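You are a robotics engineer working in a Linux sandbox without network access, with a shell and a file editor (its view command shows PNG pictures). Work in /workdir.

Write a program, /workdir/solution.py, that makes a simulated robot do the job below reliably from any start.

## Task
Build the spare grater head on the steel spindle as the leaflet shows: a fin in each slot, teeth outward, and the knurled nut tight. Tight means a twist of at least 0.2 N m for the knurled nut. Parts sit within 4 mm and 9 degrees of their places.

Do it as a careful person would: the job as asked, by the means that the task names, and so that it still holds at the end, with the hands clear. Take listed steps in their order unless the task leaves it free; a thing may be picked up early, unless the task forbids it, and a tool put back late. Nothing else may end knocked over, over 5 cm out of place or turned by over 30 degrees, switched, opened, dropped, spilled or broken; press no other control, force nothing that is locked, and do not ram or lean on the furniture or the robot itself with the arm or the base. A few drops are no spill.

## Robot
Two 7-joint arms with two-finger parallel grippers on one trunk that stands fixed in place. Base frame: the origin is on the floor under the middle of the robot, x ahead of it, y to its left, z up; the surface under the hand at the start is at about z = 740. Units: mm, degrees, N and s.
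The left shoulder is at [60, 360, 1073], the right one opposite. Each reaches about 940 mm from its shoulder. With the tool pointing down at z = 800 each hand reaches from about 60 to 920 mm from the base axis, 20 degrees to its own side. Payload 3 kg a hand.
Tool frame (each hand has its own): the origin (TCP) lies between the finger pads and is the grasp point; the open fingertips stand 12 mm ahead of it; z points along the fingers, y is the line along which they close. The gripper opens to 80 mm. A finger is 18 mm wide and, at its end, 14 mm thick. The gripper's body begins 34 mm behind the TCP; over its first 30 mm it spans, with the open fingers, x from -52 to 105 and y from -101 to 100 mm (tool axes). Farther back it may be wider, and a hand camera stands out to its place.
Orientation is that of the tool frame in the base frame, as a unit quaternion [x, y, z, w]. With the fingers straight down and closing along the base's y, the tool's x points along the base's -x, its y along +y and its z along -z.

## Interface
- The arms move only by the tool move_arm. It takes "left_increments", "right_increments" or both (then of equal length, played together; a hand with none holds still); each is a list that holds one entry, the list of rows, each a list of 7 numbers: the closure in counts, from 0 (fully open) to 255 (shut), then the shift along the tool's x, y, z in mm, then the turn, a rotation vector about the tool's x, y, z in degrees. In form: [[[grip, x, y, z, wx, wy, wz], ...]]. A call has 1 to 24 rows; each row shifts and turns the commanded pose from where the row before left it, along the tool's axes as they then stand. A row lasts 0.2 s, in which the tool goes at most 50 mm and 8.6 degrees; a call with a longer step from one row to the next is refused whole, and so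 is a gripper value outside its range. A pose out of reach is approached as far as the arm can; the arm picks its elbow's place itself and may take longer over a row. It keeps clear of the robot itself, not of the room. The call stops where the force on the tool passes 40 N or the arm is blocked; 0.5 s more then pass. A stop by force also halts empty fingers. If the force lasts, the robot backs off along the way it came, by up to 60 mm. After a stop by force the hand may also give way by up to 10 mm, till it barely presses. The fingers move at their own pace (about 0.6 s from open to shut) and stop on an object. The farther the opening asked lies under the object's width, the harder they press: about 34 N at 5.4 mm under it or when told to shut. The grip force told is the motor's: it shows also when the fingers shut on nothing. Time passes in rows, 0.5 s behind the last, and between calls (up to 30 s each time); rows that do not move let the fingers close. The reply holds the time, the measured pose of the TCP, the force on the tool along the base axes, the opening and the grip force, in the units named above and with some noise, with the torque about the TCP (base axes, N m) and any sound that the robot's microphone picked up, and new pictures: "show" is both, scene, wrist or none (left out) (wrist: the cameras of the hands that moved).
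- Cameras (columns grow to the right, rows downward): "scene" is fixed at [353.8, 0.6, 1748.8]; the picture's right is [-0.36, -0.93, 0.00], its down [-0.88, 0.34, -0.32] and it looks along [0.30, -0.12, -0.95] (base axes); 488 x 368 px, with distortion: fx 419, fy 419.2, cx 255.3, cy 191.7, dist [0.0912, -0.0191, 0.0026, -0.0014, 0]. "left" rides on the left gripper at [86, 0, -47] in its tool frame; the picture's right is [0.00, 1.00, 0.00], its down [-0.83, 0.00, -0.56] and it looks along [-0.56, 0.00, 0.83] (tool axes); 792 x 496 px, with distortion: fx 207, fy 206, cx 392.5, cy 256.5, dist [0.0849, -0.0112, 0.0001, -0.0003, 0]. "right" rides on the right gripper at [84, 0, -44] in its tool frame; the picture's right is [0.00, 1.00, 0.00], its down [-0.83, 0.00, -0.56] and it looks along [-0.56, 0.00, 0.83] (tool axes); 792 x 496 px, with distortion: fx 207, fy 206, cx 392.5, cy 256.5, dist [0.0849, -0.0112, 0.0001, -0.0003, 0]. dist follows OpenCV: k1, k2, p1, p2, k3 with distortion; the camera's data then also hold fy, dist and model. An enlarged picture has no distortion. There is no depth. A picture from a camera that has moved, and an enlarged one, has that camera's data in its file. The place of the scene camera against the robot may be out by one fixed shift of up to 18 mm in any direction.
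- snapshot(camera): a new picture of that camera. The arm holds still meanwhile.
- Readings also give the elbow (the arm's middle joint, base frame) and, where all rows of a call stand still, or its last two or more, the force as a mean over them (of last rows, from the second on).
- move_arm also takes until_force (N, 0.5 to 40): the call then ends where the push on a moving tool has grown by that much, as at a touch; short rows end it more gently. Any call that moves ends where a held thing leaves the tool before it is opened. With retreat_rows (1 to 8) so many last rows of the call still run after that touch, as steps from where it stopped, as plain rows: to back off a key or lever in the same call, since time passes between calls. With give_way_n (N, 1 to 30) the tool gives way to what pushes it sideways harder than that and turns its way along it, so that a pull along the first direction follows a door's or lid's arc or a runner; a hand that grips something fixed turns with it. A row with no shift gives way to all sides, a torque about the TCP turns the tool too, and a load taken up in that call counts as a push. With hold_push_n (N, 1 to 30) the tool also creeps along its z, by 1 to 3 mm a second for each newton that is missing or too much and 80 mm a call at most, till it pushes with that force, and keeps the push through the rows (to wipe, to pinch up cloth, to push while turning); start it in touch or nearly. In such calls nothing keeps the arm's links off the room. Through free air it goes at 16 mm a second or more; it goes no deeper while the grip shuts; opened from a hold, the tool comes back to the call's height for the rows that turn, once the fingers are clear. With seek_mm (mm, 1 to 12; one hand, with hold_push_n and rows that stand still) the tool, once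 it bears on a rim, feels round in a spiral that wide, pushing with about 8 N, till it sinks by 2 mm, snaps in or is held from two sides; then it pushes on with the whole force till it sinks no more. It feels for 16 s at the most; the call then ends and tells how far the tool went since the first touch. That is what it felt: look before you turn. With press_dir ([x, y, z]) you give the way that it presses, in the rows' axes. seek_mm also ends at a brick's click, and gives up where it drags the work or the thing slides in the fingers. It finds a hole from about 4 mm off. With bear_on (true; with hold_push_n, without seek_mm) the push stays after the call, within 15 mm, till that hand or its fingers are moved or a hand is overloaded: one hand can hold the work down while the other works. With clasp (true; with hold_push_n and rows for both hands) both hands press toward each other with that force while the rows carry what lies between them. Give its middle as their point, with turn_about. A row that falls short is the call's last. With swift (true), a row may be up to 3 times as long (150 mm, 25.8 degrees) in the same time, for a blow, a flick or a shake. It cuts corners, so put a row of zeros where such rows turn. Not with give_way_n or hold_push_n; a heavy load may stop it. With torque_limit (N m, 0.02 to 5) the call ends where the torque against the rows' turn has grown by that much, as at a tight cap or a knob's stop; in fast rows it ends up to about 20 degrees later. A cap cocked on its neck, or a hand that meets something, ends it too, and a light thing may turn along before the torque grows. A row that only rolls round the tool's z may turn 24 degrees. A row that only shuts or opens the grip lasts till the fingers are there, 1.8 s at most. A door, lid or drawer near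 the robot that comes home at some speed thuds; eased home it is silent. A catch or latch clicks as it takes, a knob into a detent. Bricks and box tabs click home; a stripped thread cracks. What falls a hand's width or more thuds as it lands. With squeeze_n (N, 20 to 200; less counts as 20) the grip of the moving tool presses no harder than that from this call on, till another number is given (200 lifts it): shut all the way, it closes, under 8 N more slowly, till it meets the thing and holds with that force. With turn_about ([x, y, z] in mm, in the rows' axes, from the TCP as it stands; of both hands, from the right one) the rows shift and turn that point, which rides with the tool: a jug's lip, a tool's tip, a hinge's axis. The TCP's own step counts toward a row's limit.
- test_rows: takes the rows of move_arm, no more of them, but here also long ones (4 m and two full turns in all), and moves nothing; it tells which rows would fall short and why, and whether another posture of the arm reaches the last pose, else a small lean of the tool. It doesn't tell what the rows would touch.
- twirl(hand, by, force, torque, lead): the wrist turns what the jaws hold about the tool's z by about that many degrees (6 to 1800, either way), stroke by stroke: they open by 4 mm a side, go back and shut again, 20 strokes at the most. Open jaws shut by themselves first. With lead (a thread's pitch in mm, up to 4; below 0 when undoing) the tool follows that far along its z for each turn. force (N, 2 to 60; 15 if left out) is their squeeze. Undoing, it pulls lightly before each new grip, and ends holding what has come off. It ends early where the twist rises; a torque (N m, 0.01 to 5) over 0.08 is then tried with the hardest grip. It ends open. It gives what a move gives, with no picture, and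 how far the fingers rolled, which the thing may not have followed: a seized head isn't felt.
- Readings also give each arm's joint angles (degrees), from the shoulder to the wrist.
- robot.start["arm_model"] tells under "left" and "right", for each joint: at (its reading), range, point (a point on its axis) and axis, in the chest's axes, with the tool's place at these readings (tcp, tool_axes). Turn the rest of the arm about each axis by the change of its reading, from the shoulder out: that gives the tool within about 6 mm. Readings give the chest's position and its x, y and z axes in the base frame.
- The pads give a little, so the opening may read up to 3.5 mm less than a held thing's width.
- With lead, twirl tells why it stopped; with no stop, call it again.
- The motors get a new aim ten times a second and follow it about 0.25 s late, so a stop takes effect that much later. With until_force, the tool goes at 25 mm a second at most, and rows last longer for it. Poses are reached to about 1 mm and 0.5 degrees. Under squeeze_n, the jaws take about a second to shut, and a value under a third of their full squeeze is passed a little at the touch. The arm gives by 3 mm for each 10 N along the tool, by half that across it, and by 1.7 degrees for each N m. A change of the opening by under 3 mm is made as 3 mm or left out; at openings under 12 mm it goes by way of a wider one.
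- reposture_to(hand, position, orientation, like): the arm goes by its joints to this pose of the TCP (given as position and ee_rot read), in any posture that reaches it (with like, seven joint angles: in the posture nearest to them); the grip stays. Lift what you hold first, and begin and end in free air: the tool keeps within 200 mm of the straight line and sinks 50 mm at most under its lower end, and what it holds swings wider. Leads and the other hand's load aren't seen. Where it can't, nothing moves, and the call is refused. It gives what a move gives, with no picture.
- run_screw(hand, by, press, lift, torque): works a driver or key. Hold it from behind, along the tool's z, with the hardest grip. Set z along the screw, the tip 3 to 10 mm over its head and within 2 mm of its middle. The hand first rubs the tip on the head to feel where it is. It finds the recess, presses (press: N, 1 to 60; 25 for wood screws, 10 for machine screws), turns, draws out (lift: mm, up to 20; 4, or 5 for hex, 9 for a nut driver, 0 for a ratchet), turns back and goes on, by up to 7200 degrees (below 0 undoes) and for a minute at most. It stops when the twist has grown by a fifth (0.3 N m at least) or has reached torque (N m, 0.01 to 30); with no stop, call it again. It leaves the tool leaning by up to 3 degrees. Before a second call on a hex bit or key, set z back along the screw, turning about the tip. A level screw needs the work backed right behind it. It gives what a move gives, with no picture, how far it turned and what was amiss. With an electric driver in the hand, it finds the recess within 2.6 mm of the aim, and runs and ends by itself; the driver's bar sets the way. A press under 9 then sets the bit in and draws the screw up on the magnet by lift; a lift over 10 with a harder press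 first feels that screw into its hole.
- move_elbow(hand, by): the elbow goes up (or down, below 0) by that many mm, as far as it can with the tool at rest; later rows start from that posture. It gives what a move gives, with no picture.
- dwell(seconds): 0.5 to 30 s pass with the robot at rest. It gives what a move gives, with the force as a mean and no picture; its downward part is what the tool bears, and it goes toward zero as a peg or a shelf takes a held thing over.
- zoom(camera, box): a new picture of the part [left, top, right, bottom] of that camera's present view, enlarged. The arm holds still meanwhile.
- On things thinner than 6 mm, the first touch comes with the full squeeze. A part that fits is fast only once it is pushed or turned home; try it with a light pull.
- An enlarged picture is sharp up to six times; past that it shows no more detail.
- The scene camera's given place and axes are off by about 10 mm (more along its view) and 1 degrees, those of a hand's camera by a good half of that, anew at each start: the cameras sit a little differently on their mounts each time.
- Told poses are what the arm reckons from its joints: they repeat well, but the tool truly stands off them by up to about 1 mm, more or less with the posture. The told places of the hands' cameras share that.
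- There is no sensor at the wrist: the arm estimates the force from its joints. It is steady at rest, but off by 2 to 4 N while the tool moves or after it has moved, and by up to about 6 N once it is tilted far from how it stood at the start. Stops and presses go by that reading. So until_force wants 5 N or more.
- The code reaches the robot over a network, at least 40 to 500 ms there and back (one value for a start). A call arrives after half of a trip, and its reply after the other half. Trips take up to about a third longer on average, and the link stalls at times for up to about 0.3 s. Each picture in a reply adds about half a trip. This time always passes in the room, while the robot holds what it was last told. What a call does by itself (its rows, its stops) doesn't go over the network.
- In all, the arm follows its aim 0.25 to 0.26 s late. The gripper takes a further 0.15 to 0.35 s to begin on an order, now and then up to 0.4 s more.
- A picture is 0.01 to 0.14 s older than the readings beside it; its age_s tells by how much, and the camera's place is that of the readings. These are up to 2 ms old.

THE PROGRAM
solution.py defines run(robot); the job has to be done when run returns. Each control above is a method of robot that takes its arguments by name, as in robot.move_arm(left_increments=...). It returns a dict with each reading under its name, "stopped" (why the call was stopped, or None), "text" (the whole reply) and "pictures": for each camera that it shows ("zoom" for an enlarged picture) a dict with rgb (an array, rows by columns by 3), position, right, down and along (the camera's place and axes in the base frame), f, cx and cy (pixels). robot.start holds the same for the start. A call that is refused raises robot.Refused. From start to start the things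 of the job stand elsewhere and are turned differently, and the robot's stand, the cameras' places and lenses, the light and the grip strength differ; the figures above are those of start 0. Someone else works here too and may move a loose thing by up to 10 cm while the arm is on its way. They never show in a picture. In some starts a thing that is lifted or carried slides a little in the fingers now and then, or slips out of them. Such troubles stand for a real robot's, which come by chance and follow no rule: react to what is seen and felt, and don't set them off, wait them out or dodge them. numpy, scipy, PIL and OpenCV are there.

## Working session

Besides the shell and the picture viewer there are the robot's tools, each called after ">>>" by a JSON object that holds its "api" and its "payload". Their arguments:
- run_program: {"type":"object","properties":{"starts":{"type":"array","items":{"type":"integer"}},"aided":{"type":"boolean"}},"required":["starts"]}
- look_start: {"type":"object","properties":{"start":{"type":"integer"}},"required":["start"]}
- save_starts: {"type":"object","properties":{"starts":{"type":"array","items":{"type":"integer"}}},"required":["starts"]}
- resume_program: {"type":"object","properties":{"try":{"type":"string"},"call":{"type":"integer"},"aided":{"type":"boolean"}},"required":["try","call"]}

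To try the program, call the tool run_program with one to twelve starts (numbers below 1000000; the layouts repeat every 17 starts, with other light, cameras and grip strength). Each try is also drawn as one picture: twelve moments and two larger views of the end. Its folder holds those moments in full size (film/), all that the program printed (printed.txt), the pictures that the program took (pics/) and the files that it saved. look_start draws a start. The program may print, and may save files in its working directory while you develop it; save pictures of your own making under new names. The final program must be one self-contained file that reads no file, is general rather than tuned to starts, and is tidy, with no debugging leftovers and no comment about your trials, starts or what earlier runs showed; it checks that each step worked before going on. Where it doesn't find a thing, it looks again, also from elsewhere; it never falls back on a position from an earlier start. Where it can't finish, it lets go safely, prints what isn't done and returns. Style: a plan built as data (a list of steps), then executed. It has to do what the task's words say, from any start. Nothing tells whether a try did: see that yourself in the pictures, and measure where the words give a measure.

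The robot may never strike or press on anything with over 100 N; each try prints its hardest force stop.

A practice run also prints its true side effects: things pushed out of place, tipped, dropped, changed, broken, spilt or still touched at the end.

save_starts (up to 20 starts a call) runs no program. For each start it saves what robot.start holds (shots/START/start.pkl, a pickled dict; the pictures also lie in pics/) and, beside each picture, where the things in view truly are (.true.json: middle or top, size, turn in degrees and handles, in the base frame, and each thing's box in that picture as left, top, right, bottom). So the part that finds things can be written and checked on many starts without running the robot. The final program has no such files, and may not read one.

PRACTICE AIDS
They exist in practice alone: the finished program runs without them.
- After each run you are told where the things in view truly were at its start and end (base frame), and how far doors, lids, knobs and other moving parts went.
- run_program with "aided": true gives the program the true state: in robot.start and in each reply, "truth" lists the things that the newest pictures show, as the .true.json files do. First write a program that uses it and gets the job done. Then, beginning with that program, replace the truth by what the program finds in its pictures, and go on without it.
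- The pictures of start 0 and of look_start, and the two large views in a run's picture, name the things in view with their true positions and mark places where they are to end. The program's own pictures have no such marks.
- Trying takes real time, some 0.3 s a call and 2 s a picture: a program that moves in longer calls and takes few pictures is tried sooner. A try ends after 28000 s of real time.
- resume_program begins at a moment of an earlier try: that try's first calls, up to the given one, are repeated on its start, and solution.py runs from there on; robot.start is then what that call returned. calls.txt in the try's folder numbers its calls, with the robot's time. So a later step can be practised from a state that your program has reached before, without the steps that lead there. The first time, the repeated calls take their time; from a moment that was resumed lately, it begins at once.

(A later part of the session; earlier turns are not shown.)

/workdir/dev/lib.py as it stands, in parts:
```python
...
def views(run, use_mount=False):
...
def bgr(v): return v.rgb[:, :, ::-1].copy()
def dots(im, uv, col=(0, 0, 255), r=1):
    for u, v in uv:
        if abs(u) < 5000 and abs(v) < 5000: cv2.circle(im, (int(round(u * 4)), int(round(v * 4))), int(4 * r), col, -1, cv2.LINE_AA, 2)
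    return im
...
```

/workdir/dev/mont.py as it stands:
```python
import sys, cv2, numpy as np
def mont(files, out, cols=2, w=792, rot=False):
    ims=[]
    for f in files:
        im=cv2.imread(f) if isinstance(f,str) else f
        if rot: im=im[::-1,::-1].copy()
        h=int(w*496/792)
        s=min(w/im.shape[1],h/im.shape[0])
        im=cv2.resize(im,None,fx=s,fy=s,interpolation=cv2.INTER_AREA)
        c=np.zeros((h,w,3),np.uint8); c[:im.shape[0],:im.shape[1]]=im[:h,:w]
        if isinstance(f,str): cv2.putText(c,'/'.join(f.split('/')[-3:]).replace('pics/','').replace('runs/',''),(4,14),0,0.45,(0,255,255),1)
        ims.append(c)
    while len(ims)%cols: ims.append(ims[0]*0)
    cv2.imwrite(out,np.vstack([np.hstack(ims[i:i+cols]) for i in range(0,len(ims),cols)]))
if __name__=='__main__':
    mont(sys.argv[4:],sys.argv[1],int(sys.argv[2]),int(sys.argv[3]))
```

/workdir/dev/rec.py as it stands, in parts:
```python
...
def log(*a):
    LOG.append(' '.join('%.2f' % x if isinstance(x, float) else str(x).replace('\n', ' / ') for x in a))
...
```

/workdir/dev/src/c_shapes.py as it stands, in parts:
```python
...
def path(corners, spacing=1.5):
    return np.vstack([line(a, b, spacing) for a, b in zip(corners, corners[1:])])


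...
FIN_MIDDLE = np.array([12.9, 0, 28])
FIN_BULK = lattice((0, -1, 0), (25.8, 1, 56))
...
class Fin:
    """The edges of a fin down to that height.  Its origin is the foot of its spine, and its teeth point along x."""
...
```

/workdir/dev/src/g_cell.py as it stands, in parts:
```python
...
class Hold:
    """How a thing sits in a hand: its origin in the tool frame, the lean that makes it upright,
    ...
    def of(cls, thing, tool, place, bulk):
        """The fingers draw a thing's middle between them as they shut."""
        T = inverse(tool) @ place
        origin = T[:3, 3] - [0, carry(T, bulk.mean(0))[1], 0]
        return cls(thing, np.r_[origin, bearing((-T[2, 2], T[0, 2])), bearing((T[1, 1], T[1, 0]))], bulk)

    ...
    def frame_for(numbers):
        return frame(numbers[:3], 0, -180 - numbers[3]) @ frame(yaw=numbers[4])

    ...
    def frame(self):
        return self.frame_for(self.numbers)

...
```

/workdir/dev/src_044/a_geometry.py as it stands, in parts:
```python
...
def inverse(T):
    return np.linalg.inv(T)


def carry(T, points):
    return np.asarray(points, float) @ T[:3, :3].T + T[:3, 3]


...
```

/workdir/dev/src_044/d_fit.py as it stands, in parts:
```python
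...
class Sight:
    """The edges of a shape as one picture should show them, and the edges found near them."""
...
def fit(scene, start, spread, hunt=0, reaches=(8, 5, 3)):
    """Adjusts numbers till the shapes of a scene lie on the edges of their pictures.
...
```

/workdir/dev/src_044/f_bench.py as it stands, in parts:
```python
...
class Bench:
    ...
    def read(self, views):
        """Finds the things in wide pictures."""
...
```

```bash
cd /workdir && cat dev/src/i_parts.py dev/src/f_bench.py; cat dev/lib.py dev/t39.py
```

```text
# ---------------------------------------------------------------- the round parts

def spiral(pitch, rings):
    """Offsets to try, the nearest first."""
    return [pitch * ring * heading(turn) for ring in range(rings + 1)
            for turn in np.linspace(0, 360, max(1, 6 * ring), endpoint=False)]


def level_yaws(hand, place):
    """The yaws at which the fingers shut across a round part's axis."""
    return [yaw for yaw in hand.yaws(place[:3, 3], 5) if abs(place[:3, 2] @ heading(yaw + 90)) < 0.1]


@dataclass
class Grip:
    """A hand and its lean; for a part bound for the spindle, also the ways to put it on."""
    hand: Hand
    lean: float
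    onward: list = None


class PartWork(Handling):
    tight = retrying = False

    @staticmethod
    def grasp_pose(part, place, yaw, lean):
        """The fingers' pose round a part, with its middle in line with that of the pads."""
        middle = part.middle(place)
        pose = pose_for(middle, (0, 0, 5), yaw, lean)
        toe = middle[2] - part.shape.height / 2 + part.toe - 5 * np.hypot(*place[:2, 2])
        return raised(pose, toe - carry(tool_frame(pose), finger_points(0, 0))[:, 2].min())

    def mounting_ways(self, hand, hold, yaws):
        """Two places to see the spindle's end from, then above it and down on it."""
        part = hold.thing
        for yaw in yaws:
            above, down = (hold.pose(self.bench.on_spindle(height)[:3, 3], yaw) for height in (TIP + 4, part.let_go))
            looks = [above + [*(0.7 * above[4] * heading(yaw) + side * heading(yaw + 90) + [0, 0, 12]), 0, 0]
                     for side in (-40, 40)]
            yield Way(hand, [*looks, above, down], finger_points(part.width + 12, part.width))

    def mounting_grips(self, part):
        """The grips with which a part can go on the spindle."""
        heights, grips = self.bench.heights(['spindle', part]), []
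        for hand, lean in product(self.hands, part.leans):
            hold = Hold.of(part, tool_frame(self.grasp_pose(part, frame(), 0, lean)), frame(), part.bulk)
            ways = self.mounting_ways(hand, hold, hand.yaws(self.bench.on_spindle()[:3, 3], 5 if part.keyed else 15))
            grips.append(Grip(hand, lean, [way for way in ways if self.clearance(way, heights)]))
        return grips

    def grasp_ways(self, part, place, grips):
        """A keyed part has to be taken so that a way onward brings it square with the spindle,
        and one that lies askew so that the hand can turn it as far as may be toward upright.
        """
        twist = yaw_of(self.bench.on_spindle()) - yaw_of(place)
        for grip in grips:
            for yaw in level_yaws(grip.hand, place):
                onward = [0] * 2 if grip.onward is None else [
                    way.strain for way in grip.onward if not part.keyed or abs(wrap(way.poses[0][3] - yaw - twist, 90)) < 5]
                if len(onward) > part.keyed and self.bench.fingers_fit(part, yaw):
                    pose = self.grasp_pose(part, place, yaw, grip.lean)
                    upright = Hold.of(part, tool_frame(pose), place, part.bulk).numbers[3]
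                    rank = (abs(grip.lean) + 5 * max(0, abs(upright - 10) - 35)
                            + 400 * max(0, min(onward) - 0.93, grip.hand.strain(pose) - 0.93))
                    yield Way(grip.hand, [raised(pose, 90), raised(pose, 35), pose], finger_points(part.width + 14, part.width),
                              rank, sight=part.middle(place))

    @staticmethod
    def recognise(views, part, guess, spread, hunt):
        """Where a part is, and how well it shows there.  One that is guessed to lie level is kept so."""
        tilt = [4 * (abs(guess[2, 2]) < 0.9999)] * 2
        place, _ = measure(views, part.shape, guess, spread + tilt + [0], hunt)
        if part.keyed:
            place = max((place @ frame(yaw=turn) for turn in range(0, 90, 2)), key=lambda turned: sum(
                Sight(view, part.shape, inverse(view.camera) @ turned).hunt(2)[1] for view in views))
        place, share = measure(views, part.shape, place, [2, 2, 2, *tilt, 2], hunt=0)
        face = carry(place, disc(0.7 * part.shape.radius) + [0, 0, part.shape.height])
        return place, share * (part_colour(views[-1], face) == part.colours[0])

    def look_closely(self, part, way):
        """Measures a part from the first two poses of a way to it."""
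        place = self.bench.place_of(part)
        views = self.look_along(way, around(place, part.shape.radius + 10, part.shape.height + 5, -5))
        for view in views: keep('find ' + part.name, view, guess=place)  #DEV
        place, share = self.recognise(views, part, place, [8, 8, 2], hunt=90)
        log('found', part.name, place[:3, 3], yaw_of(place), share)  #DEV
        if share < 0.45:
            raise Trouble(f'the {part.name} is not where it was')
        self.bench.places[part] = place
        return place

    def reach_round(self, part, grips):
        """Brings the open fingers round a part with one of these grips."""
        for _ in range(4):
            heights = self.bench.heights([part, 'spindle' if self.bench.is_on_spindle(part) else 'props' * part.flat])
            plan = self.choose(self.grasp_ways(part, self.bench.place_of(part), grips), heights, f'the {part.name}')
            hand, room = plan.hand, min(4, self.clearance(plan, heights))
            hand.jaws(part.width + 14)
            for way in self.grasp_ways(part, self.look_closely(part, plan), grips):
                same = way.hand is hand and np.array_equal(way.poses[0][3:], plan.poses[0][3:])
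                if same and way.rank < plan.rank + 8 and self.clearance(way, heights) >= room:
                    hand.settle(raised(way.poses[-1], 26), within=0.8)
                    if not hand.sink(26, shift=4):
                        raise Trouble(f'the fingers met something on their way to the {part.name}')
                    return hand
        raise NoWay(f'there is no room round the {part.name}')

    def take(self, part, grips):
        hand = self.reach_round(part, grips)
        self.shut_on(hand, Hold.of(part, hand.tool, self.bench.places[part], part.bulk), part.width - 1.5, 2)
        del self.bench.places[part]
        hand.rise(20, shift=10)
        return hand

    def put_aside(self, hand):
        part = hand.hold.thing
        props = [carry(self.bench.place_of('rest'), PEDESTAL)] if part is PLATE else []
        self.bench.places[part] = self.set_down(hand, first=props)

    def drag_part(self, part):
        place = self.bench.places[part]
        bulk = carry(place, part.bulk)
        others = carry(place, disc(0.6 * part.shape.radius)[::6] + [0, 0, part.shape.height / 2])
        shift = self.drag(np.vstack([low_side(bulk), others]) + [0, 0, part.shape.height / 2 + 3], bulk, without=[part])
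        self.bench.places[part] = frame(shift) @ place

    def shift(self, part):
        """Brings a thick part to a free place; by dragging, if there is no room to lift it."""
        try:
            hand = self.busy_hand() or self.take(part, [Grip(hand, lean) for hand in self.hands for lean in range(-35, 56, 5)])
        except NoWay:
            self.drag_part(part)
        else:
            self.put_aside(hand)

    def lies_of(self, part, point):
        """The frames in which a part may lie near a point, each with how much speaks for it."""
        views, (drum, waist) = self.look_at(point), part.shape.drum()
        for tilt in (0, 20, 55, 90):
            axis, _ = best_of(views, drum, [frame(point, turn, tilt) for turn in range(0, 360 if tilt else 1, 15)], 4)
            for pitch in (0, 180):
                guess = (axis if tilt else frame(axis[:3, 3])) @ frame(pitch=pitch) @ frame((0, 0, -waist))
                place, share = self.recognise(views, part, guess, [2, 2, 2], 8)
                log('  lie', part.name, tilt, part.middle(place), int(np.degrees(np.arccos(np.clip(place[2, 2], -1, 1)))), share)  #DEV
                sunk = carry(place, part.bulk)[:, 2].min() <= self.bench.table - 3
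                if share > 0.5 and not sunk and (place[2, 2] > 0 or not part.flat):
                    edges = sum(len(part.shape.edges((inverse(place) @ view.camera)[:3, 3])) for view in views)
                    yield place, (share - 0.45) * edges

    def locate(self, part, points):
        """Finds how a part lies near one of some points.  Tells whether that is upright."""
        for point in points:
            with suppress(Trouble):
                lies = self.lies_of(part, np.r_[point[:2], self.bench.table + 12])
                place, _ = max(lies, key=lambda lie: lie[1], default=(None, 0))
                log('locate', part.name, point, None if place is None else (part.middle(place), int(np.degrees(np.arccos(np.clip(place[2, 2], -1, 1))))))  #DEV
                if place is not None:
                    upright = place[2, 2] > 0.992
                    self.bench.places[part] = frame(place[:3, 3], yaw_of(place)) if upright else place
                    self.bench.map_clutter()
                    return upright
        raise Trouble(f'the {part.name} is not to be seen')

    def set_right(self, part):
        """Looks for a part that may have fallen.  A thick one is turned upright, a little more with each grasp."""
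        points = self.bench.haunts(part, self.losses())
        for _ in range(5):
            if self.locate(part, points) or part.flat:
                return
            self.shift(part)
            points = [part.middle(self.bench.places[part])]
        raise Trouble(f'the {part.name} does not come to lie upright')

    def pinch_part(self, part, grips):
        """Lifts a flat part that is off its prop."""
        place = self.bench.places[part]
        under = part.middle(place) - [0, 0, part.shape.height / 2]
        able = {grip.hand for grip in grips if grip.onward and not grip.lean}
        ways = [self.pinch_way(hand, under + aside * heading(yaw), yaw, part.width, abs(aside) + 10 * (hand not in able))
                for hand in self.hands for yaw in level_yaws(hand, place) for aside in (0, -3, 3)]
        heights = self.bench.heights([part])
        for way in ways:
            way.rank += 2 * heights.lift_needed(carry(tool_frame(way.poses[-1]), way.fingers))[1]
        try:
            way = self.choose(ways, heights, f'the {part.name}')
        except NoWay:
            self.drag_part(part)
            raise
        way.hand.jaws(part.width + 8)
        seen = self.look_closely(part, way)
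        way.poses[-1][:3] += part.middle(seen) - part.middle(place)
        self.pinch(way, part, seen, part.bulk)
        del self.bench.places[part]
        return way.hand

    def make_room(self, part):
        """Shifts a part to a free place if the growing head would keep the hands from it."""
        if not self.busy_hand():
            if self.retrying:
                self.set_right(part)
            heights = self.bench.foreseen(part).heights([part])
            ways = self.grasp_ways(part, self.bench.place_of(part), self.mounting_grips(part))
            if any(self.clearance(way, heights) >= 6 for way in ways):
                return
        self.shift(part)

    def fetch(self, part):
        """Picks a part up so that it can go on the spindle; where that takes more room, shifts it first."""
        if self.retrying and not self.bench.is_on_spindle(part):
            self.set_right(part)
        grips = self.mounting_grips(part)
        with suppress(NoWay):
            return self.take(part, grips)
        if not part.flat:
            self.shift(part)
        elif part is WASHER:
            return self.pinch_part(part, grips)
        else:
            self.put_aside(self.pinch_part(part, grips))
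        return self.take(part, grips)

    def look_at_hold(self, hand, shape, spread):
        """Finds how the thing sits in the fingers now."""
        hold = hand.hold
        view = hand.zoom((carry(hand.tool, hold.points)[:, None] + around(frame(), 4, 4, -4)).reshape(-1, 3))
        keep('hold ' + getattr(hold.thing, 'name', 'fin'), view, hold=hold.numbers)  #DEV
        numbers, share = fit(lambda n: [(view, shape, inverse(hand.mount) @ Hold.frame_for(n))], hold.numbers, spread, hunt=40)
        log('hold', numbers - hold.numbers, share, hand.opening)  #DEV
        return numbers, share

    def find_tip(self, way):
        """Measures the spindle's end from the first two poses of a way to it."""
        stand = self.bench.on_spindle()
        views = self.look_along(way, around(stand, 14, TIP + 6, TIP - 35))
        for view in views: keep('tip', view, guess=stand)  #DEV
        lowest = max([132 if self.bench.filled else TIP - 50] + [part.seat + part.shape.height for part in self.bench.mounted])
        axis, share = measure(views, spindle_shape(lowest + 1), stand, [1.5, 1.5, 1, 0, 0, 0])
        log('tip', axis[:3, 3] - stand[:3, 3], share)  #DEV
        if share < 0.3:
            raise Trouble("the spindle's end is not where it was")
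        return axis

    def thread(self, hand):
        """Takes the held part down the spindle.  At each height where it catches, it is tried a little to all sides."""
        hold, part, stand = hand.hold, hand.hold.thing, self.bench.on_spindle()
        yaws = hand.yaws(stand[:3, 3], 90, yaw_of(stand) - hold.numbers[4]) if part.keyed else hand.yaws(stand[:3, 3], 15)
        try:
            if hold.numbers[3] < part.leans[0] - 15:
                raise NoWay(f'the {part.name} is not held so that it can go down the spindle')
            way = self.choose(self.mounting_ways(hand, hold, yaws), self.bench.heights(['spindle']), 'the spindle')
        except NoWay:
            self.put_aside(hand)
            raise
        axis = self.find_tip(way)
        hand.go(way.poses[2])
        hold.numbers, share = self.look_at_hold(hand, part.shape, [2, 0.5, 1.5, 4, 3])
        if share < 0.3 or part is NUT and (abs(hold.numbers[0]) > 1.8 or abs(hold.numbers[3]) > 2.5):
            self.put_aside(hand)
            raise Trouble(f'the {part.name} does not sit right in the fingers')
        yaw = way.poses[2][3]
        yaw += wrap(yaw_of(stand) - yaw - hold.numbers[4], 90) * part.keyed
        height, offsets = TIP + 3, spiral(0.7, 3)
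        while offsets:
            offset = offsets.pop(0)
            hand.settle(hold.pose(carry(axis, (0, 0, height)) + offset, yaw), hold.numbers[:3], 1.5 * (height > TIP))
            hand.sink(height - part.let_go + 1.5)
            reached = (hand.tool @ hold.frame)[2, 3] - axis[2, 3]
            log('down', offset, (hand.tool @ hold.frame - axis)[:2, 3], reached, bool(hand.reading['stopped']), hand.reading[hand.side + '_wrist_force'])  #DEV
            if reached < part.let_go + 1.5:
                return
            if reached < height - 15:
                offsets = [offset + aside for aside in spiral(0.7, 2)[1:]]
            height = reached + 2
            hand.rise(2)
        hand.rise(TIP + 10 - height)
        raise Trouble(f'the {part.name} does not go down the spindle')
< truncated lines 277-285 >
...rt):
            hand = self.reach_round(part, [Grip(hand, 0) for hand in self.hands])
        else:
            hand = self.busy_hand() or self.fetch(part)
            self.thread(hand)
            hand.hold = None
        for _ in range(16):
            hand.reading = self.robot.twirl(hand=hand.side, by=1800, lead=1.0, torque=0.3, force=15)
            log('twirl', hand.tool[:3, 3], hand.opening, hand.reading['text'].split('chest axes')[-1][50:])  #DEV
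            self.tight = any(words in hand.reading['text'] for words in ('rose to the torque', 'too hard'))
            if self.tight:
                break
        hand.resync()
        hand.jaws(part.width + 14)
        hand.rise(20, shift=10)

    def is_seated(self, part):
        """Sees whether a part lies on its seat.  Notes its place if it is on the spindle at all."""
        view = self.look_down(part.shape.radius + 12, part.seat + part.shape.height + 8)
        keep('seat ' + part.name, view, guess=self.bench.on_spindle(part.seat))  #DEV
        for height in np.arange(part.seat, min(part.seat + 30, TIP + 1), 5):
            place, share = self.recognise([view], part, self.bench.on_spindle(height), [1, 1, 3], hunt=30)
            above = place[2, 3] - self.bench.table - part.seat
            log('seat', part.name, place[:3, 3] - self.bench.on_spindle(part.seat)[:3, 3], yaw_of(place), share)  #DEV
            if share > 0.5 and above > -4:
                self.bench.places[part] = place
                return above < 4.5
        return False

    def is_on(self, part):
        if not self.is_seated(part) or part is NUT and not self.tight:
            return False
        place = self.bench.places.pop(part)
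        self.bench.mounted.append(part)
        if part is HUB:
            self.bench.hub = place @ frame(yaw=-90 * round(yaw_of(place) / 90))
        return True


# ---------------------------------------------------------------- the things of the job

@dataclass(frozen=True)
class Part:
    """A round part that goes on the spindle.  Heights are those of its underside above the table."""
    name: str
    shape: Turned
    colours: tuple
    lies_at: float      # where it is found
    seat: float         # where it ends
    let_go: float       # the lowest that the hand can take it
    toe: float          # how far the fingertips stay above its underside
    leans: tuple        # of the tool, with which it can go on the spindle
    keyed: bool = False

    @property
    def width(self):
        return 2 * self.shape.radius

    @cached_property
    def bulk(self):
        return np.vstack([disc(radius) + [0, 0, z] for radius, z in self.shape.profile])

    @property
    def flat(self):
        """Whether the fingers have to reach below it, so that it has to lie on a prop."""
        return self.toe < 0

    def middle(self, place):
        return carry(place, (0, 0, self.shape.height / 2))


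PLATE = Part('brass plate', PLATE_SHAPE, ('gold', 'pine'), 18, 68, 78, -6, (38, 44))
HUB = Part('slotted hub', HUB_SHAPE, ('blue',), 0, 72, 81, 3.5, (38, 44), keyed=True)
CAP = Part('nose cap', CAP_SHAPE, ('blue',), 0, 128, 128, 2.5, (0, 10, 20, 30))
WASHER = Part('red washer', WASHER_SHAPE, ('red',), 18, 146, 152, -4.5, (0, 10, 20, 30, 38, 44))
NUT = Part('knurled nut', NUT_SHAPE, ('gold', 'pine'), 0, 148.5, 156, 3, (0,))
PARTS = (PLATE, HUB, CAP, WASHER, NUT)

TIP = 158.0                                 # the spindle's end above the table
PEDESTAL = np.array([35.0, 0, 18])          # where the plate lies on the rest
SLOT_ANGLES = (0, 90, 180, 270, 45, 135, 225, 315)
FIXTURES = {'holder': (box(25, 155), ('pine',), range(90, 270, 2), 14),
            'stand': (box(40, 40), ('pine',), range(-45, 45, 5), 12),
            'rest': (box(75, 40), ('walnut', 'gold', 'red'), range(-90, 90, 4), 8),
            'drain disc': (disc(46), ('white',), (0,), 31)}


class Bench:
    """What is known of the table: where things are, and how far the head is built."""

    def __init__(self, wall):
        self.table = 740.0
        self.wall = wall            # one is taken to stand at the table's right end; till that is seen, right by the arm
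        self.places = {}            # the frames of the fixtures and of the parts that lie about
        self.mounted = []
        self.fins = list(range(len(HOLDER_SLOTS)))
        self.lifted = set()         # the holder's slots whose fin may have been lost
        self.balks = Counter()      # the failed grasps at each of them
        self.strays = []            # the frames of fins that were dropped
        self.filled = []
        self.hub = None             # its frame once it is on the spindle
        self.tops = self.clutter = self.first_oddity = None
        self.surveys = 0

    def read(self, views):
        """Finds the things in wide pictures."""
        self.tops = tops = [TopView(view, self.table) for view in views]
        self.wall, self.strays = right_end(tops), []
        self.places = {name: self.places[name] for name in ('stand',) if name in self.places}
        for name, (outline, colours, yaws, _) in FIXTURES.items():
            if name not in self.places:
                self.adopt(name, likely_places(tops, outline, colours, yaws), 0)
        if 'stand' not in self.places:
            raise Trouble('the spindle is not to be seen')
        for part in PARTS:
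            if part not in self.mounted:
                self.adopt(part, likely_places(tops, disc(part.shape.radius), part.colours), part.lies_at)
        self.map_clutter()
        if self.first_oddity is None:
            self.first_oddity = cv2.dilate(oddity(tops, self.blocks()), kernel(8))

    def map_clutter(self):
        self.clutter = clutter_heights(self.tops, self.blocks(), self.places['stand'])

    def news(self, near):
        """Points where something unknown has turned up; first the plain ones that are near one of these."""
        odd = oddity(self.tops, self.blocks()) - self.first_oddity
        peaks = table_top(self.tops) & (odd > 0.04) & (odd >= cv2.dilate(odd, kernel(24)))
        distance = np.min([np.linalg.norm(GRID[peaks] - point[:2], axis=1) for point in near], 0)
        order = np.argsort((1 + (distance / 80) ** 2) / np.minimum(odd[peaks], 0.3))
        log('  news', np.c_[GRID[peaks], odd[peaks]][order[:6]].round(2).tolist())  #DEV
        return [np.r_[xy, self.table] for xy in GRID[peaks][order]]

    def haunts(self, part, losses):
        """Points where a part may be: where it seems to be, where something has turned up, and where its colour shows."""
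        seems = [self.places[part][:3, 3]] if part in self.places else []
        coloured = [place[:3, 3] for place in likely_places(self.tops, disc(part.shape.radius), part.colours)]
        points = seems + self.news(losses or [self.on_spindle()[:3, 3]])[:3] + coloured[:3]
        return [point for i, point in enumerate(points) if all(np.linalg.norm((point - other)[:2]) > 15 for other in points[:i])]

    def adopt(self, thing, candidates, height):
        """Takes the best place for a thing that no other has taken."""
        taken = np.zeros(CELLS, np.uint8)
        for foot, _ in self.blocks(without=['rest'] * (height > 0)):
            paint(taken, foot, 1)
        for place in candidates:
            if not cv2.dilate(taken, kernel(6))[cells_of(place[:, 3])]:
                self.places[thing] = frame((0, 0, self.table + height)) @ place
                return

    def place_of(self, thing):
        if thing not in self.places:
            raise Trouble(f'the {getattr(thing, "name", thing)} is not to be seen')
        return self.places[thing]

    def on_spindle(self, height=0.0):
        return self.places['stand'] @ frame((0, 0, height))

    def is_on_spindle(self, part):
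        return part in self.places and np.linalg.norm((self.places[part] - self.on_spindle())[:2, 3]) < 6

    def hides(self, point, eye):
        """Whether the spindle, with what is on it, stands between an eye and a point beside it."""
        x, y, z = carry(inverse(self.on_spindle()), np.linspace(point, eye, 30)).T
        aside, radius = np.hypot(x, y), np.where(z > PLATE.seat, 42 if self.mounted else 22, 22)
        return aside[0] > 22 and ((aside < radius) & (z < TIP)).any()

    def fingers_fit(self, part, yaw):
        """The washer lies on a bar along its rest; the fingers have to straddle that."""
        return part is not WASHER or abs(wrap(yaw - yaw_of(self.place_of('rest')), 180)) < 28

    def blocks(self, without=()):
        """The known things as (footprint, top)."""
        shapes = {name: [(outline, top)] for name, (outline, _, _, top) in FIXTURES.items()}
        shapes['stand'] += [(box(16, 68), 7), (disc(14), 68)]
        if 'spindle' not in without:
            shapes['stand'] += [(disc(5), TIP), *((disc(p.shape.radius), p.seat + p.shape.height + 4) for p in self.mounted)]
            shapes['stand'] += [(disc(radius), top) for radius, top in ((37, 116), (31, 126), (24, 133)) if self.filled]
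        if 'fins' not in without:
            shapes['holder'] += [(carry(HOLDER_SLOTS[fin], box(14, 2, 13)), 60) for fin in self.fins]
        if 'props' not in without:
            shapes['rest'] += [(disc(18) + PEDESTAL * [1, 1, 0], 18), (box(20, 4, -40), 18)]
        known = {thing: place for thing, place in self.places.items() if thing not in without}
        loose = [carry(known[part], part.bulk) for part in PARTS if part in known]
        loose += [carry(place, FIN_BULK) for place in self.strays]
        return [(carry(known[name], outline), known[name][2, 3] + top) for name in FIXTURES if name in known
                for outline, top in shapes[name]] + [(bulk, bulk[:, 2].max() + 4) for bulk in loose]

    def heights(self, without=()):
        return Heights(self.clutter, self.blocks(without))

    def foreseen(self, part):
        """The bench as it will be when this part's turn has come."""
        later = copy(self)
        later.mounted = PARTS[:PARTS.index(part)]
        later.places = {thing: place for thing, place in self.places.items() if thing not in later.mounted}
        if HUB in later.mounted:
            later.fins, later.filled = [], SLOT_ANGLES
        return later

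    def room(self, without=()):
        """For each cell, how far the bare table reaches round it."""
        bare = self.heights(without).widened[..., 0] < self.table + 3
        return CELL * cv2.distanceTransform(bare.astype(np.uint8), cv2.DIST_L2, 5)

    def free_spots(self):
        """Places on the near part of the table, those with the most room round them first."""
        room = self.room()
        near = max(420, self.places['stand'][0, 3] - 320)
        spots = lattice((near, -330, self.table), (near + 240, 90, self.table), 30)
        return sorted(spots, key=lambda spot: -room[cells_of(spot)])[:8]


import sys, pickle, glob, numpy as np, cv2, importlib.util, os
sys.path.insert(0, '/workdir/dev')
from mont import mont
np.set_printoptions(precision=2, suppress=True, linewidth=170)
def load_src():
    g = {}
    for f in sorted(glob.glob('/workdir/dev/src/*.py')):
        exec(compile(open(f).read(), f, 'exec'), g)
    return g
import types
_m = types.ModuleType('sol'); sys.modules['sol'] = _m
for _f in sorted(glob.glob('/workdir/dev/src/*.py')):
    exec(compile(open(_f).read(), _f, 'exec'), _m.__dict__)
S = _m; _m.log = lambda *a: None
globals().update({k: v for k, v in _m.__dict__.items() if not k.startswith('__')})
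class FakeHand:
    pass
def views(run, use_mount=False):
    REC = pickle.load(open(f'{run}/rec.pkl', 'rb')); hands = {}; out = []; T = None
    for r in REC:
        if 'png' not in r:
            if r['tag'] == 'truth': T = r['T']
            continue
        if r['side'] not in hands:
            h = hands[r['side']] = FakeHand(); h.side = r['side']; h.told_mount = r['told_mount']; h.mount = r['told_mount']
        h = hands[r['side']]; h.opening = r['opening']
        if use_mount: h.mount = r['mount']
        C = r['tool'] @ h.told_mount
        pic = dict(rgb=cv2.imdecode(r['png'], 1), position=C[:3, 3], right=C[:3, 0], down=C[:3, 1], along=C[:3, 2], f=r['f'][0], fy=r['f'][1], cx=r['c'][0], cy=r['c'][1], dist=r['dist'])
        v = S.View(h, pic); v.tag = r['tag']; v.rec = r; out.append(v)
    return out, hands, T
def bgr(v): return v.rgb[:, :, ::-1].copy()
def dots(im, uv, col=(0, 0, 255), r=1):
    for u, v in uv:
        if abs(u) < 5000 and abs(v) < 5000: cv2.circle(im, (int(round(u * 4)), int(round(v * 4))), int(4 * r), col, -1, cv2.LINE_AA, 2)
    return im
def label(im, t):
    im = np.ascontiguousarray(im); cv2.putText(im, t, (4, 22), 0, 0.75, (0, 255, 255), 2); return im
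class FakeRobot:
    Refused = RuntimeError
    def __init__(s, st): s.start = pickle.load(open(f'/workdir/shots/{st % 17}/start.pkl', 'rb'))
    def test_rows(s, **k): return {'text': 'every row is in reach'}
def offline(run, which=-1):
    """A Job with the bench as a recorded survey shows it."""
    st = int(run.split('start')[-1]); V, H, _ = views(run, True)
    job = S.Job(FakeRobot(st)); job.park = lambda h: None
    for h in job.hands:
        if h.side in H: h.mount = H[h.side].mount
    sv = [v for v in V if v.tag == 'survey']; n = len(sv) // 4; which %= n
    job.bench.read(sv[4 * which:4 * which + 4])
    return job, V
def hmap(h, lo=740, hi=1000):
    return cv2.applyColorMap(np.clip((h[::-1, ::-1] - lo) / (hi - lo) * 255, 0, 255).astype(np.uint8), cv2.COLORMAP_TURBO)
from lib import *
import time
def setup(run, filled, mounted=(PLATE,HUB)):
    st = int(run.split('start')[-1]); V, H, _ = views(run, True)
    job = S.Job(FakeRobot(st)); job.park = lambda h: None
    for h in job.hands: h.mount = H[h.side].mount
    b=job.bench; l=[x for x in open(run+'/log.txt') if x.startswith('stand')][-1]; n=[float(x) for x in l[l.index('[')+1:l.index(']')].split()]
    b.places['stand']=frame(n[6:9],n[9]); b.table=n[8]
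    sv=[v for v in V if v.tag=='survey']; b.read(sv[:4]); b.mounted=list(mounted); b.filled=list(SLOT_ANGLES[:filled]); b.fins=[]
    b.read(sv[-4:]); la=[v for v in V if v.tag=='look at']
    return job,la
if __name__=='__main__':
  for run,filled in (('runs/045_start62',7),('runs/045_start63',6)):
    job,la=setup(run,filled); job.look_at=lambda p: la[:2]
    place=job.fin_near(la[0].rec['guess']); b=job.bench; b.strays=[place]; b.map_clutter(); b.strays=[]
    pickle.dump(place,open(f'tmp/place{run[-2:]}.pkl','wb'))
    bulk=carry(place,FIN_BULK); top=low_side(bulk)+[0,0,3]; H=b.heights()
    print(run,'top',top,'dist',np.linalg.norm(top[:2]-b.on_spindle()[:2,3]),'clutter',b.clutter[cells_of(bulk)].max(),'low',bulk[:,2].min())
    if run[-1]=='3': top=np.r_[carry(place,FIN_MIDDLE)[:2],bulk[:,2].max()]
    for lean in (0,-15,-30,15,30):
        print(lean,[(h.side[0],int(y),c) for h in job.hands for y in h.yaws(top,15) for c in [job.clearance(Way(h,[pose_for(top+[0,0,3],(0,0,12),y,lean)],finger_points(0,0)),H)] if c])
```

```bash
cd /workdir && export OMP_NUM_THREADS=1 && cat > dev/t40.py <<'EOF'
from lib import *
import time
V,H,_=views('runs/047_start63',True)
v=[v for v in V if v.tag=='side'][0]
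tool=v.rec['held']; n0=np.array(v.rec['hold'])
def scene(n): return [(v,Fin(0),inverse(v.camera)@tool@Hold.frame_for(n))]
t=time.time()
res=[]
for dl in (0,-10,10,-20,20,-30,30):
    # turn about the TCP
    h=Hold(0,n0,FIN_BULK); T=frame(pitch=dl)@h.frame
    g=Hold.of(0,np.eye(4),T,FIN_BULK).numbers
    n,s=fit(scene,g,[10,0.5,10,8,1],hunt=120)
    res.append((s,n)); print(dl,g,n,s,time.time()-t)
n=max(res,key=lambda r:r[0])[1]
print(carry(tool@Hold.frame_for(n),FIN_MIDDLE))
im=bgr(v); dots(im,Sight(*scene(n)[0]).pixels); dots(im,Sight(*scene(n0)[0]).pixels,(255,0,0)); cv2.imwrite('tmp/m.png',im)
EOF
cd dev && python3 - <<'EOF'
import os; os.chdir('/workdir'); import sys; sys.path.insert(0,'/workdir/dev'); exec(open('dev/t40.py').read())
EOF
```

```text
0 [ -21.58    0.07   41.27    0.23 -179.68] [  -8.4     0.05   31.7    -2.76 -179.66] 0.296875 0.38735246658325195
-10 [ -28.42    0.07   36.9    10.23 -179.68] [ -34.2     0.06    7.25   11.43 -179.66] 0.18823529411764706 0.6390604972839355
10 [ -14.09    0.07   44.39   -9.77 -179.68] [ -14.89   -0.1    50.16   -9.37 -179.53] 0.6884057971014492 0.8534407615661621
-20 [ -34.39    0.07   31.4    20.23 -179.68] [ -24.01    0.06   12.32   19.5  -179.65] 0.10810810810810811 1.2133007049560547
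20 [  -6.16    0.07   46.16  -19.77 -179.68] [ -18.19    0.07   25.64  -12.59 -179.67] 0.15 1.4959838390350342
-30 [ -39.32    0.07   24.95   30.23 -179.68] [ -27.59    0.08   39.4    25.74 -179.66] 0.1337579617834395 1.7560606002807617
30 [   1.95    0.07   46.53  -29.77 -179.68] [ -19.96    0.05   18.19  -31.81 -179.66] 0.19310344827586207 2.0551512241363525
[477.72  -1.67 980.96]
```

View /workdir/tmp/m.png

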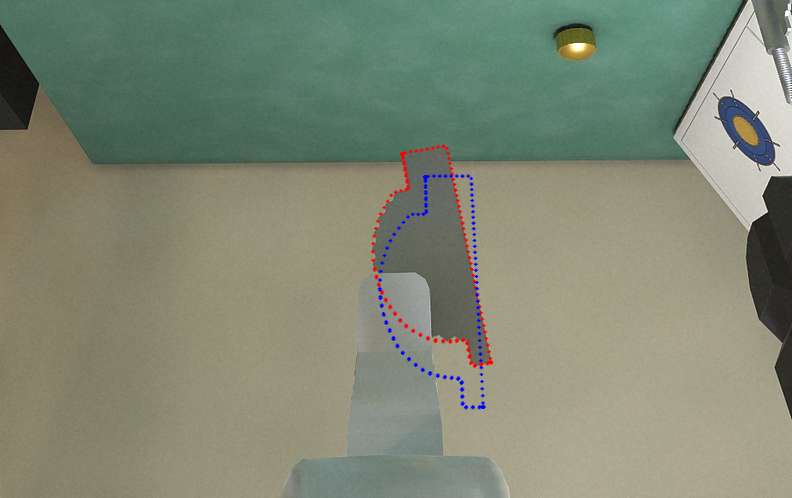

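```bash
cd /workdir && for r in 045_start63 045_start61; do echo == $r; grep -n "TROUBLE" runs/$r/log.txt | head -3; n=$(grep -n "does not go into" runs/$r/log.txt | head -1 | cut -d: -f1); sed -n "1,${n}p" runs/$r/log.txt | tac | awk '/^shut/{print; exit} {print}' | tac | grep -v settle | cut -c1-190 | head -16; done
```

```text
== 045_start63
246:TROUBLE put a fin in the slot at 180 degrees: the fin does not go into its slot.
352:TROUBLE put a fin in the slot at 180 degrees: the fin does not go into its slot.
451:TROUBLE put a fin in the slot at 180 degrees: the fin does not go into its slot.
shut 1.00 26.80 [ -21.58    0.18   41.27    0.23 -179.68] [ 496.5 -190.9  786.3] 394.10
at right [603.88 -96.08 907.98   0.28   0.23] [21.0, 21.5, 5.1, 115.0, -2.5, 43.9, 27.0] 399.60
base [635.89 -95.28 813.76] 0.04 0.76
down [0.4 0. ] [ 0.48 -0.54 15.88] True [-0.2, 1.6, 2.6]
down [-0.9  0. ] [-1.62 -0.64 15.98] True [0.1, 2.1, 2.8]
down [1.7 0. ] [ 1.58 -0.24 15.88] True [0.1, 2.4, 1.2]
down [-2.2  0. ] [-2.12 -0.54 15.68] True [-0.4, 2.0, 2.6]
down [3. 0.] [ 2.68 -0.44 16.18] True [-0.8, 1.8, 1.9]
down [-3.5  0. ] [-4.01 -0.44 15.42] True [-0.3, 0.7, 1.5]
down [ 0.4 -0.8] [ 0.68 -1.14 15.98] True [-0.2, 1.5, 1.3]
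down [0.4 0.8] [ 0.38  0.26 15.78] True [-0.3, 1.3, 2.9]
down [-0.9 -0.8] [-1.32 -1.14 17.98] True [-0.3, 2.6, 3.6]
down [-0.9  0.8] [-1.22  0.16 18.18] True [0.3, 1.7, 2.0]
down [4.3 0. ] [ 3.88 -0.55 19.28] True [-0.7, 1.9, 2.8]
down [ 1.7 -0.8] [ 1.18 -1.54 18.28] True [-0.7, 1.6, 1.6]
down [1.7 0.8] [ 1.68  0.46 18.48] True [1.1, 1.4, 2.0]
== 045_start61
150:TROUBLE put a fin in the slot at 270 degrees: what the right hand held has slipped out.
322:TROUBLE put a fin in the slot at 45 degrees: the fin does not go into its slot.
419:TROUBLE put a fin in the slot at 45 degrees: the fin does not go into its slot.
shut 1.10 29.60 [ -21.05    0.17   41.47   -0.01 -179.75] [499.1  50.5 786.4] 740.40
at left [634.27 -12.45 908.7  -89.73  -0.01] [21.1, 34.6, 13.8, 94.8, -9.9, 51.6, -50.9] 750.70
base [633.76 -44.34 814.58] 44.25 0.28
down [0.4 0. ] [ 0.58 -0.73  9.02] True [1.4, 0.9, 0.4]
down [-0.9  0. ] [-0.52 -0.54  9.02] True [0.6, 0.3, -2.4]
down [1.7 0. ] [ 1.99 -1.01  8.62] True [1.7, 0.5, -1.6]
down [-2.2  0. ] [-2.42 -0.57  9.32] True [1.1, 0.9, -0.5]
down [3. 0.] [ 3.38 -0.59  8.32] True [0.7, -0.2, 0.6]
down [-3.5  0. ] [-4.08 -0.45  9.85] True [1.5, 0.2, -0.4]
down [ 0.4 -0.8] [ 0.13 -0.89  8.85] True [1.1, -0.9, -0.3]
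down [0.4 0.8] [0.6  0.88 8.65] True [0.9, -1.7, -1.1]
down [-0.9 -0.8] [-0.87 -0.91  9.05] True [-0.3, -0.1, -1.3]
down [-0.9  0.8] [-0.89  0.29  9.05] True [1.4, 0.1, -0.2]
down [4.3 0. ] [ 4.52 -0.13  8.25] True [0.7, 1.3, 1.7]
down [ 1.7 -0.8] [ 1.53 -0.97  8.85] True [0.6, 1.6, 0.0]
down [1.7 0.8] [1.31 0.22 8.75] True [-0.3, 1.0, -0.7]
```

```bash
cd /workdir && grep -h "^down" runs/04[245]_*/log.txt | python3 -c "
import sys,re,collections,numpy as np
d=[]
for l in sys.stdin:
    g=re.findall(r'\[([^\]]*)\]',l)
    a=g[0].split()
    if len(a)==2: d.append(float(g[1].split()[2]))
d=np.array(d); print(len(d)); print(np.histogram(d,np.arange(-2,22,1)))
"
```

```text
711
(array([  2, 116, 109,   6,   2,   2,   0,   1,   0,   2,  43,  59,  52,
        39,  14,  11,   3,  11,   4,  68,  93,  51,  14]), array([-2, -1,  0,  1,  2,  3,  4,  5,  6,  7,  8,  9, 10, 11, 12, 13, 14,
       15, 16, 17, 18, 19, 20, 21]))
```

```bash
cd /workdir && python3 - <<'EOF'
import glob,re,numpy as np
for f in sorted(glob.glob('runs/0[34]*_*/log.txt')):
    seq=[]
    for l in open(f):
        if l.startswith('down'):
            g=re.findall(r'\[([^\]]*)\]',l); a=g[0].split()
            if len(a)==2 and len(g[1].split())==3:
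                d=float(g[1].split()[2]); seq.append((tuple(map(float,a)),d))
                if d<7:
                    if len(seq)>1: print(f[5:18],len(seq),seq[-1][0],[round(x[1],1) for x in seq])
                    seq=[]
        elif l.startswith('TROUBLE') and seq: print(f[5:18],'FAIL',len(seq),[round(x[1],1) for x in seq[:8]]); seq=[]
EOF
```

```text
034_start26/l 2 (-0.9, 0.0) [8.6, -1.4]
034_start27/l 7 (0.4, -0.8) [10.3, 10.3, 10.1, 10.1, 10.3, 10.4, 0.2]
034_start28/l 2 (-0.9, 0.0) [14.4, 5.4]
034_start28/l 2 (-0.9, 0.0) [9.8, 0.2]
034_start28/l 4 (-2.2, 0.0) [8.3, 8.3, 8.2, -1.1]
041_start36/l 2 (-0.9, 0.0) [13.2, 3.2]
041_start36/l FAIL 24 [18.0, 20.2, 17.8, 18.4, 15.8, 19.0, 20.0, 19.9]
041_start36/l FAIL 24 [18.0, 19.2, 17.4, 19.2, 16.6, 19.1, 17.5, 18.0]
041_start36/l FAIL 24 [17.9, 18.6, 20.7, 19.1, 16.6, 19.1, 19.6, 19.6]
041_start36/l FAIL 24 [13.3, 13.7, 13.3, 14.2, 14.2, 14.3, 14.9, 15.1]
041_start36/l FAIL 24 [12.6, 12.5, 13.0, 13.3, 12.7, 12.9, 13.1, 13.1]
041_start36/l FAIL 24 [18.1, 18.8, 17.4, 18.8, 16.3, 18.8, 17.6, 17.6]
041_start40/l 18 (3.0, 0.8) [8.5, 8.5, 8.6, 8.4, 8.5, 8.4, 8.3, 8.2, 8.5, 8.3, 8.3, 8.3, 8.3, 8.2, 8.1, 8.2, 8.1, -0.6]
041_start40/l 2 (-0.9, 0.0) [14.2, 4.3]
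042_start37/l 2 (-0.9, 0.0) [10.9, 1.4]
042_start44/l 7 (0.4, -0.8) [10.4, 10.4, 9.9, 10.1, 10.4, 10.3, 0.3]
042_start44/l 3 (1.7, 0.0) [10.0, 10.2, 0.2]
044_start35/l 2 (-0.9, 0.0) [9.6, 0.7]
044_start45/l 3 (1.7, 0.0) [9.5, 8.7, -0.6]
044_start46/l 8 (0.4, 0.8) [9.9, 10.2, 9.7, 10.3, 10.1, 10.2, 9.8, 0.0]
044_start46/l 2 (-0.9, 0.0) [8.0, -0.6]
044_start47/l 5 (3.0, 0.0) [10.8, 10.7, 10.8, 10.7, 0.6]
044_start48/l 2 (-0.9, 0.0) [10.6, 0.3]
044_start49/l 3 (1.7, 0.0) [10.2, 10.5, 0.2]
044_start52/l 3 (1.7, 0.0) [10.2, 9.4, 0.3]
045_start58/l 3 (1.7, 0.0) [9.9, 9.9, -0.2]
045_start58/l 2 (-0.9, 0.0) [11.5, 1.7]
045_start61/l 7 (0.4, -0.8) [9.8, 9.8, 9.7, 10.0, 9.7, 9.9, -0.2]
045_start61/l FAIL 24 [9.0, 9.0, 8.6, 9.3, 8.3, 9.8, 8.8, 8.7]
045_start61/l FAIL 24 [16.9, 17.9, 17.9, 18.3, 8.1, 9.6, 8.4, 8.6]
045_start61/l FAIL 24 [18.1, 18.5, 18.0, 19.5, 9.2, 10.7, 9.8, 9.5]
045_start61/l FAIL 24 [17.7, 18.9, 17.5, 18.2, 10.2, 11.4, 10.2, 10.4]
045_start61/l FAIL 24 [18.7, 19.0, 18.8, 19.4, 9.7, 11.1, 10.1, 10.0]
045_start61/l FAIL 24 [21.1, 20.5, 20.3, 21.1, 11.4, 12.9, 11.9, 11.7]
045_start61/l FAIL 24 [21.0, 21.4, 20.3, 21.1, 11.5, 12.9, 11.7, 11.8]
045_start61/l FAIL 24 [19.6, 20.6, 20.9, 21.4, 11.2, 12.5, 11.4, 11.5]
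045_start61/l FAIL 5 [19.8, 21.0, 21.3, 21.4, 21.2]
045_start61/l 7 (0.4, -0.8) [9.9, 9.9, 9.7, 9.6, 9.8, 9.7, 0.3]
045_start63/l FAIL 24 [15.9, 16.0, 15.9, 15.7, 16.2, 15.4, 16.0, 15.8]
045_start63/l FAIL 24 [18.0, 18.1, 18.4, 18.1, 18.9, 18.4, 18.1, 18.4]
045_start63/l FAIL 24 [17.6, 18.1, 18.2, 18.1, 18.9, 18.1, 18.2, 19.9]
045_start63/l FAIL 24 [17.2, 17.7, 17.9, 17.7, 17.7, 17.8, 18.0, 19.5]
045_start63/l FAIL 24 [16.6, 17.2, 17.9, 17.6, 18.1, 17.6, 17.9, 17.8]
045_start63/l FAIL 24 [17.4, 17.8, 18.0, 17.9, 18.6, 18.0, 18.1, 17.9]
045_start63/l 24 (5.6, 0.8) [17.2, 19.2, 19.6, 19.0, 19.8, 19.2, 19.1, 19.3, 19.0, 19.1, 20.4, 19.0, 19.6, 19.2, 20.6, 20.7, 20.9, 20.7, 19.4, 21.0, 20.4, 20.9, 7.7, 5.0]
045_start63/l FAIL 24 [18.1, 17.4, 17.9, 17.6, 18.2, 17.5, 18.1, 17.7]
045_start63/l 24 (5.6, 0.8) [17.2, 17.3, 17.8, 17.5, 18.2, 17.6, 17.9, 16.8, 18.7, 17.4, 18.8, 17.8, 17.6, 18.9, 17.4, 17.8, 19.0, 19.2, 17.8, 17.8, 18.8, 18.5, 17.8, 3.6]
045_start63/l 2 (-0.9, 0.0) [9.1, -0.3]
045_start66/l 3 (1.7, 0.0) [10.1, 8.7, 0.6]
045_start66/l 8 (0.4, 0.8) [8.8, 8.6, 8.8, 8.6, 8.9, 8.7, 8.9, -0.3]
045_start68/l 7 (0.4, -0.8) [10.2, 10.1, 10.4, 10.4, 10.3, 10.2, 0.2]
045_start68/l 2 (-0.9, 0.0) [9.8, 0.1]
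045_start69/l 2 (-0.9, 0.0) [10.7, 0.8]
```

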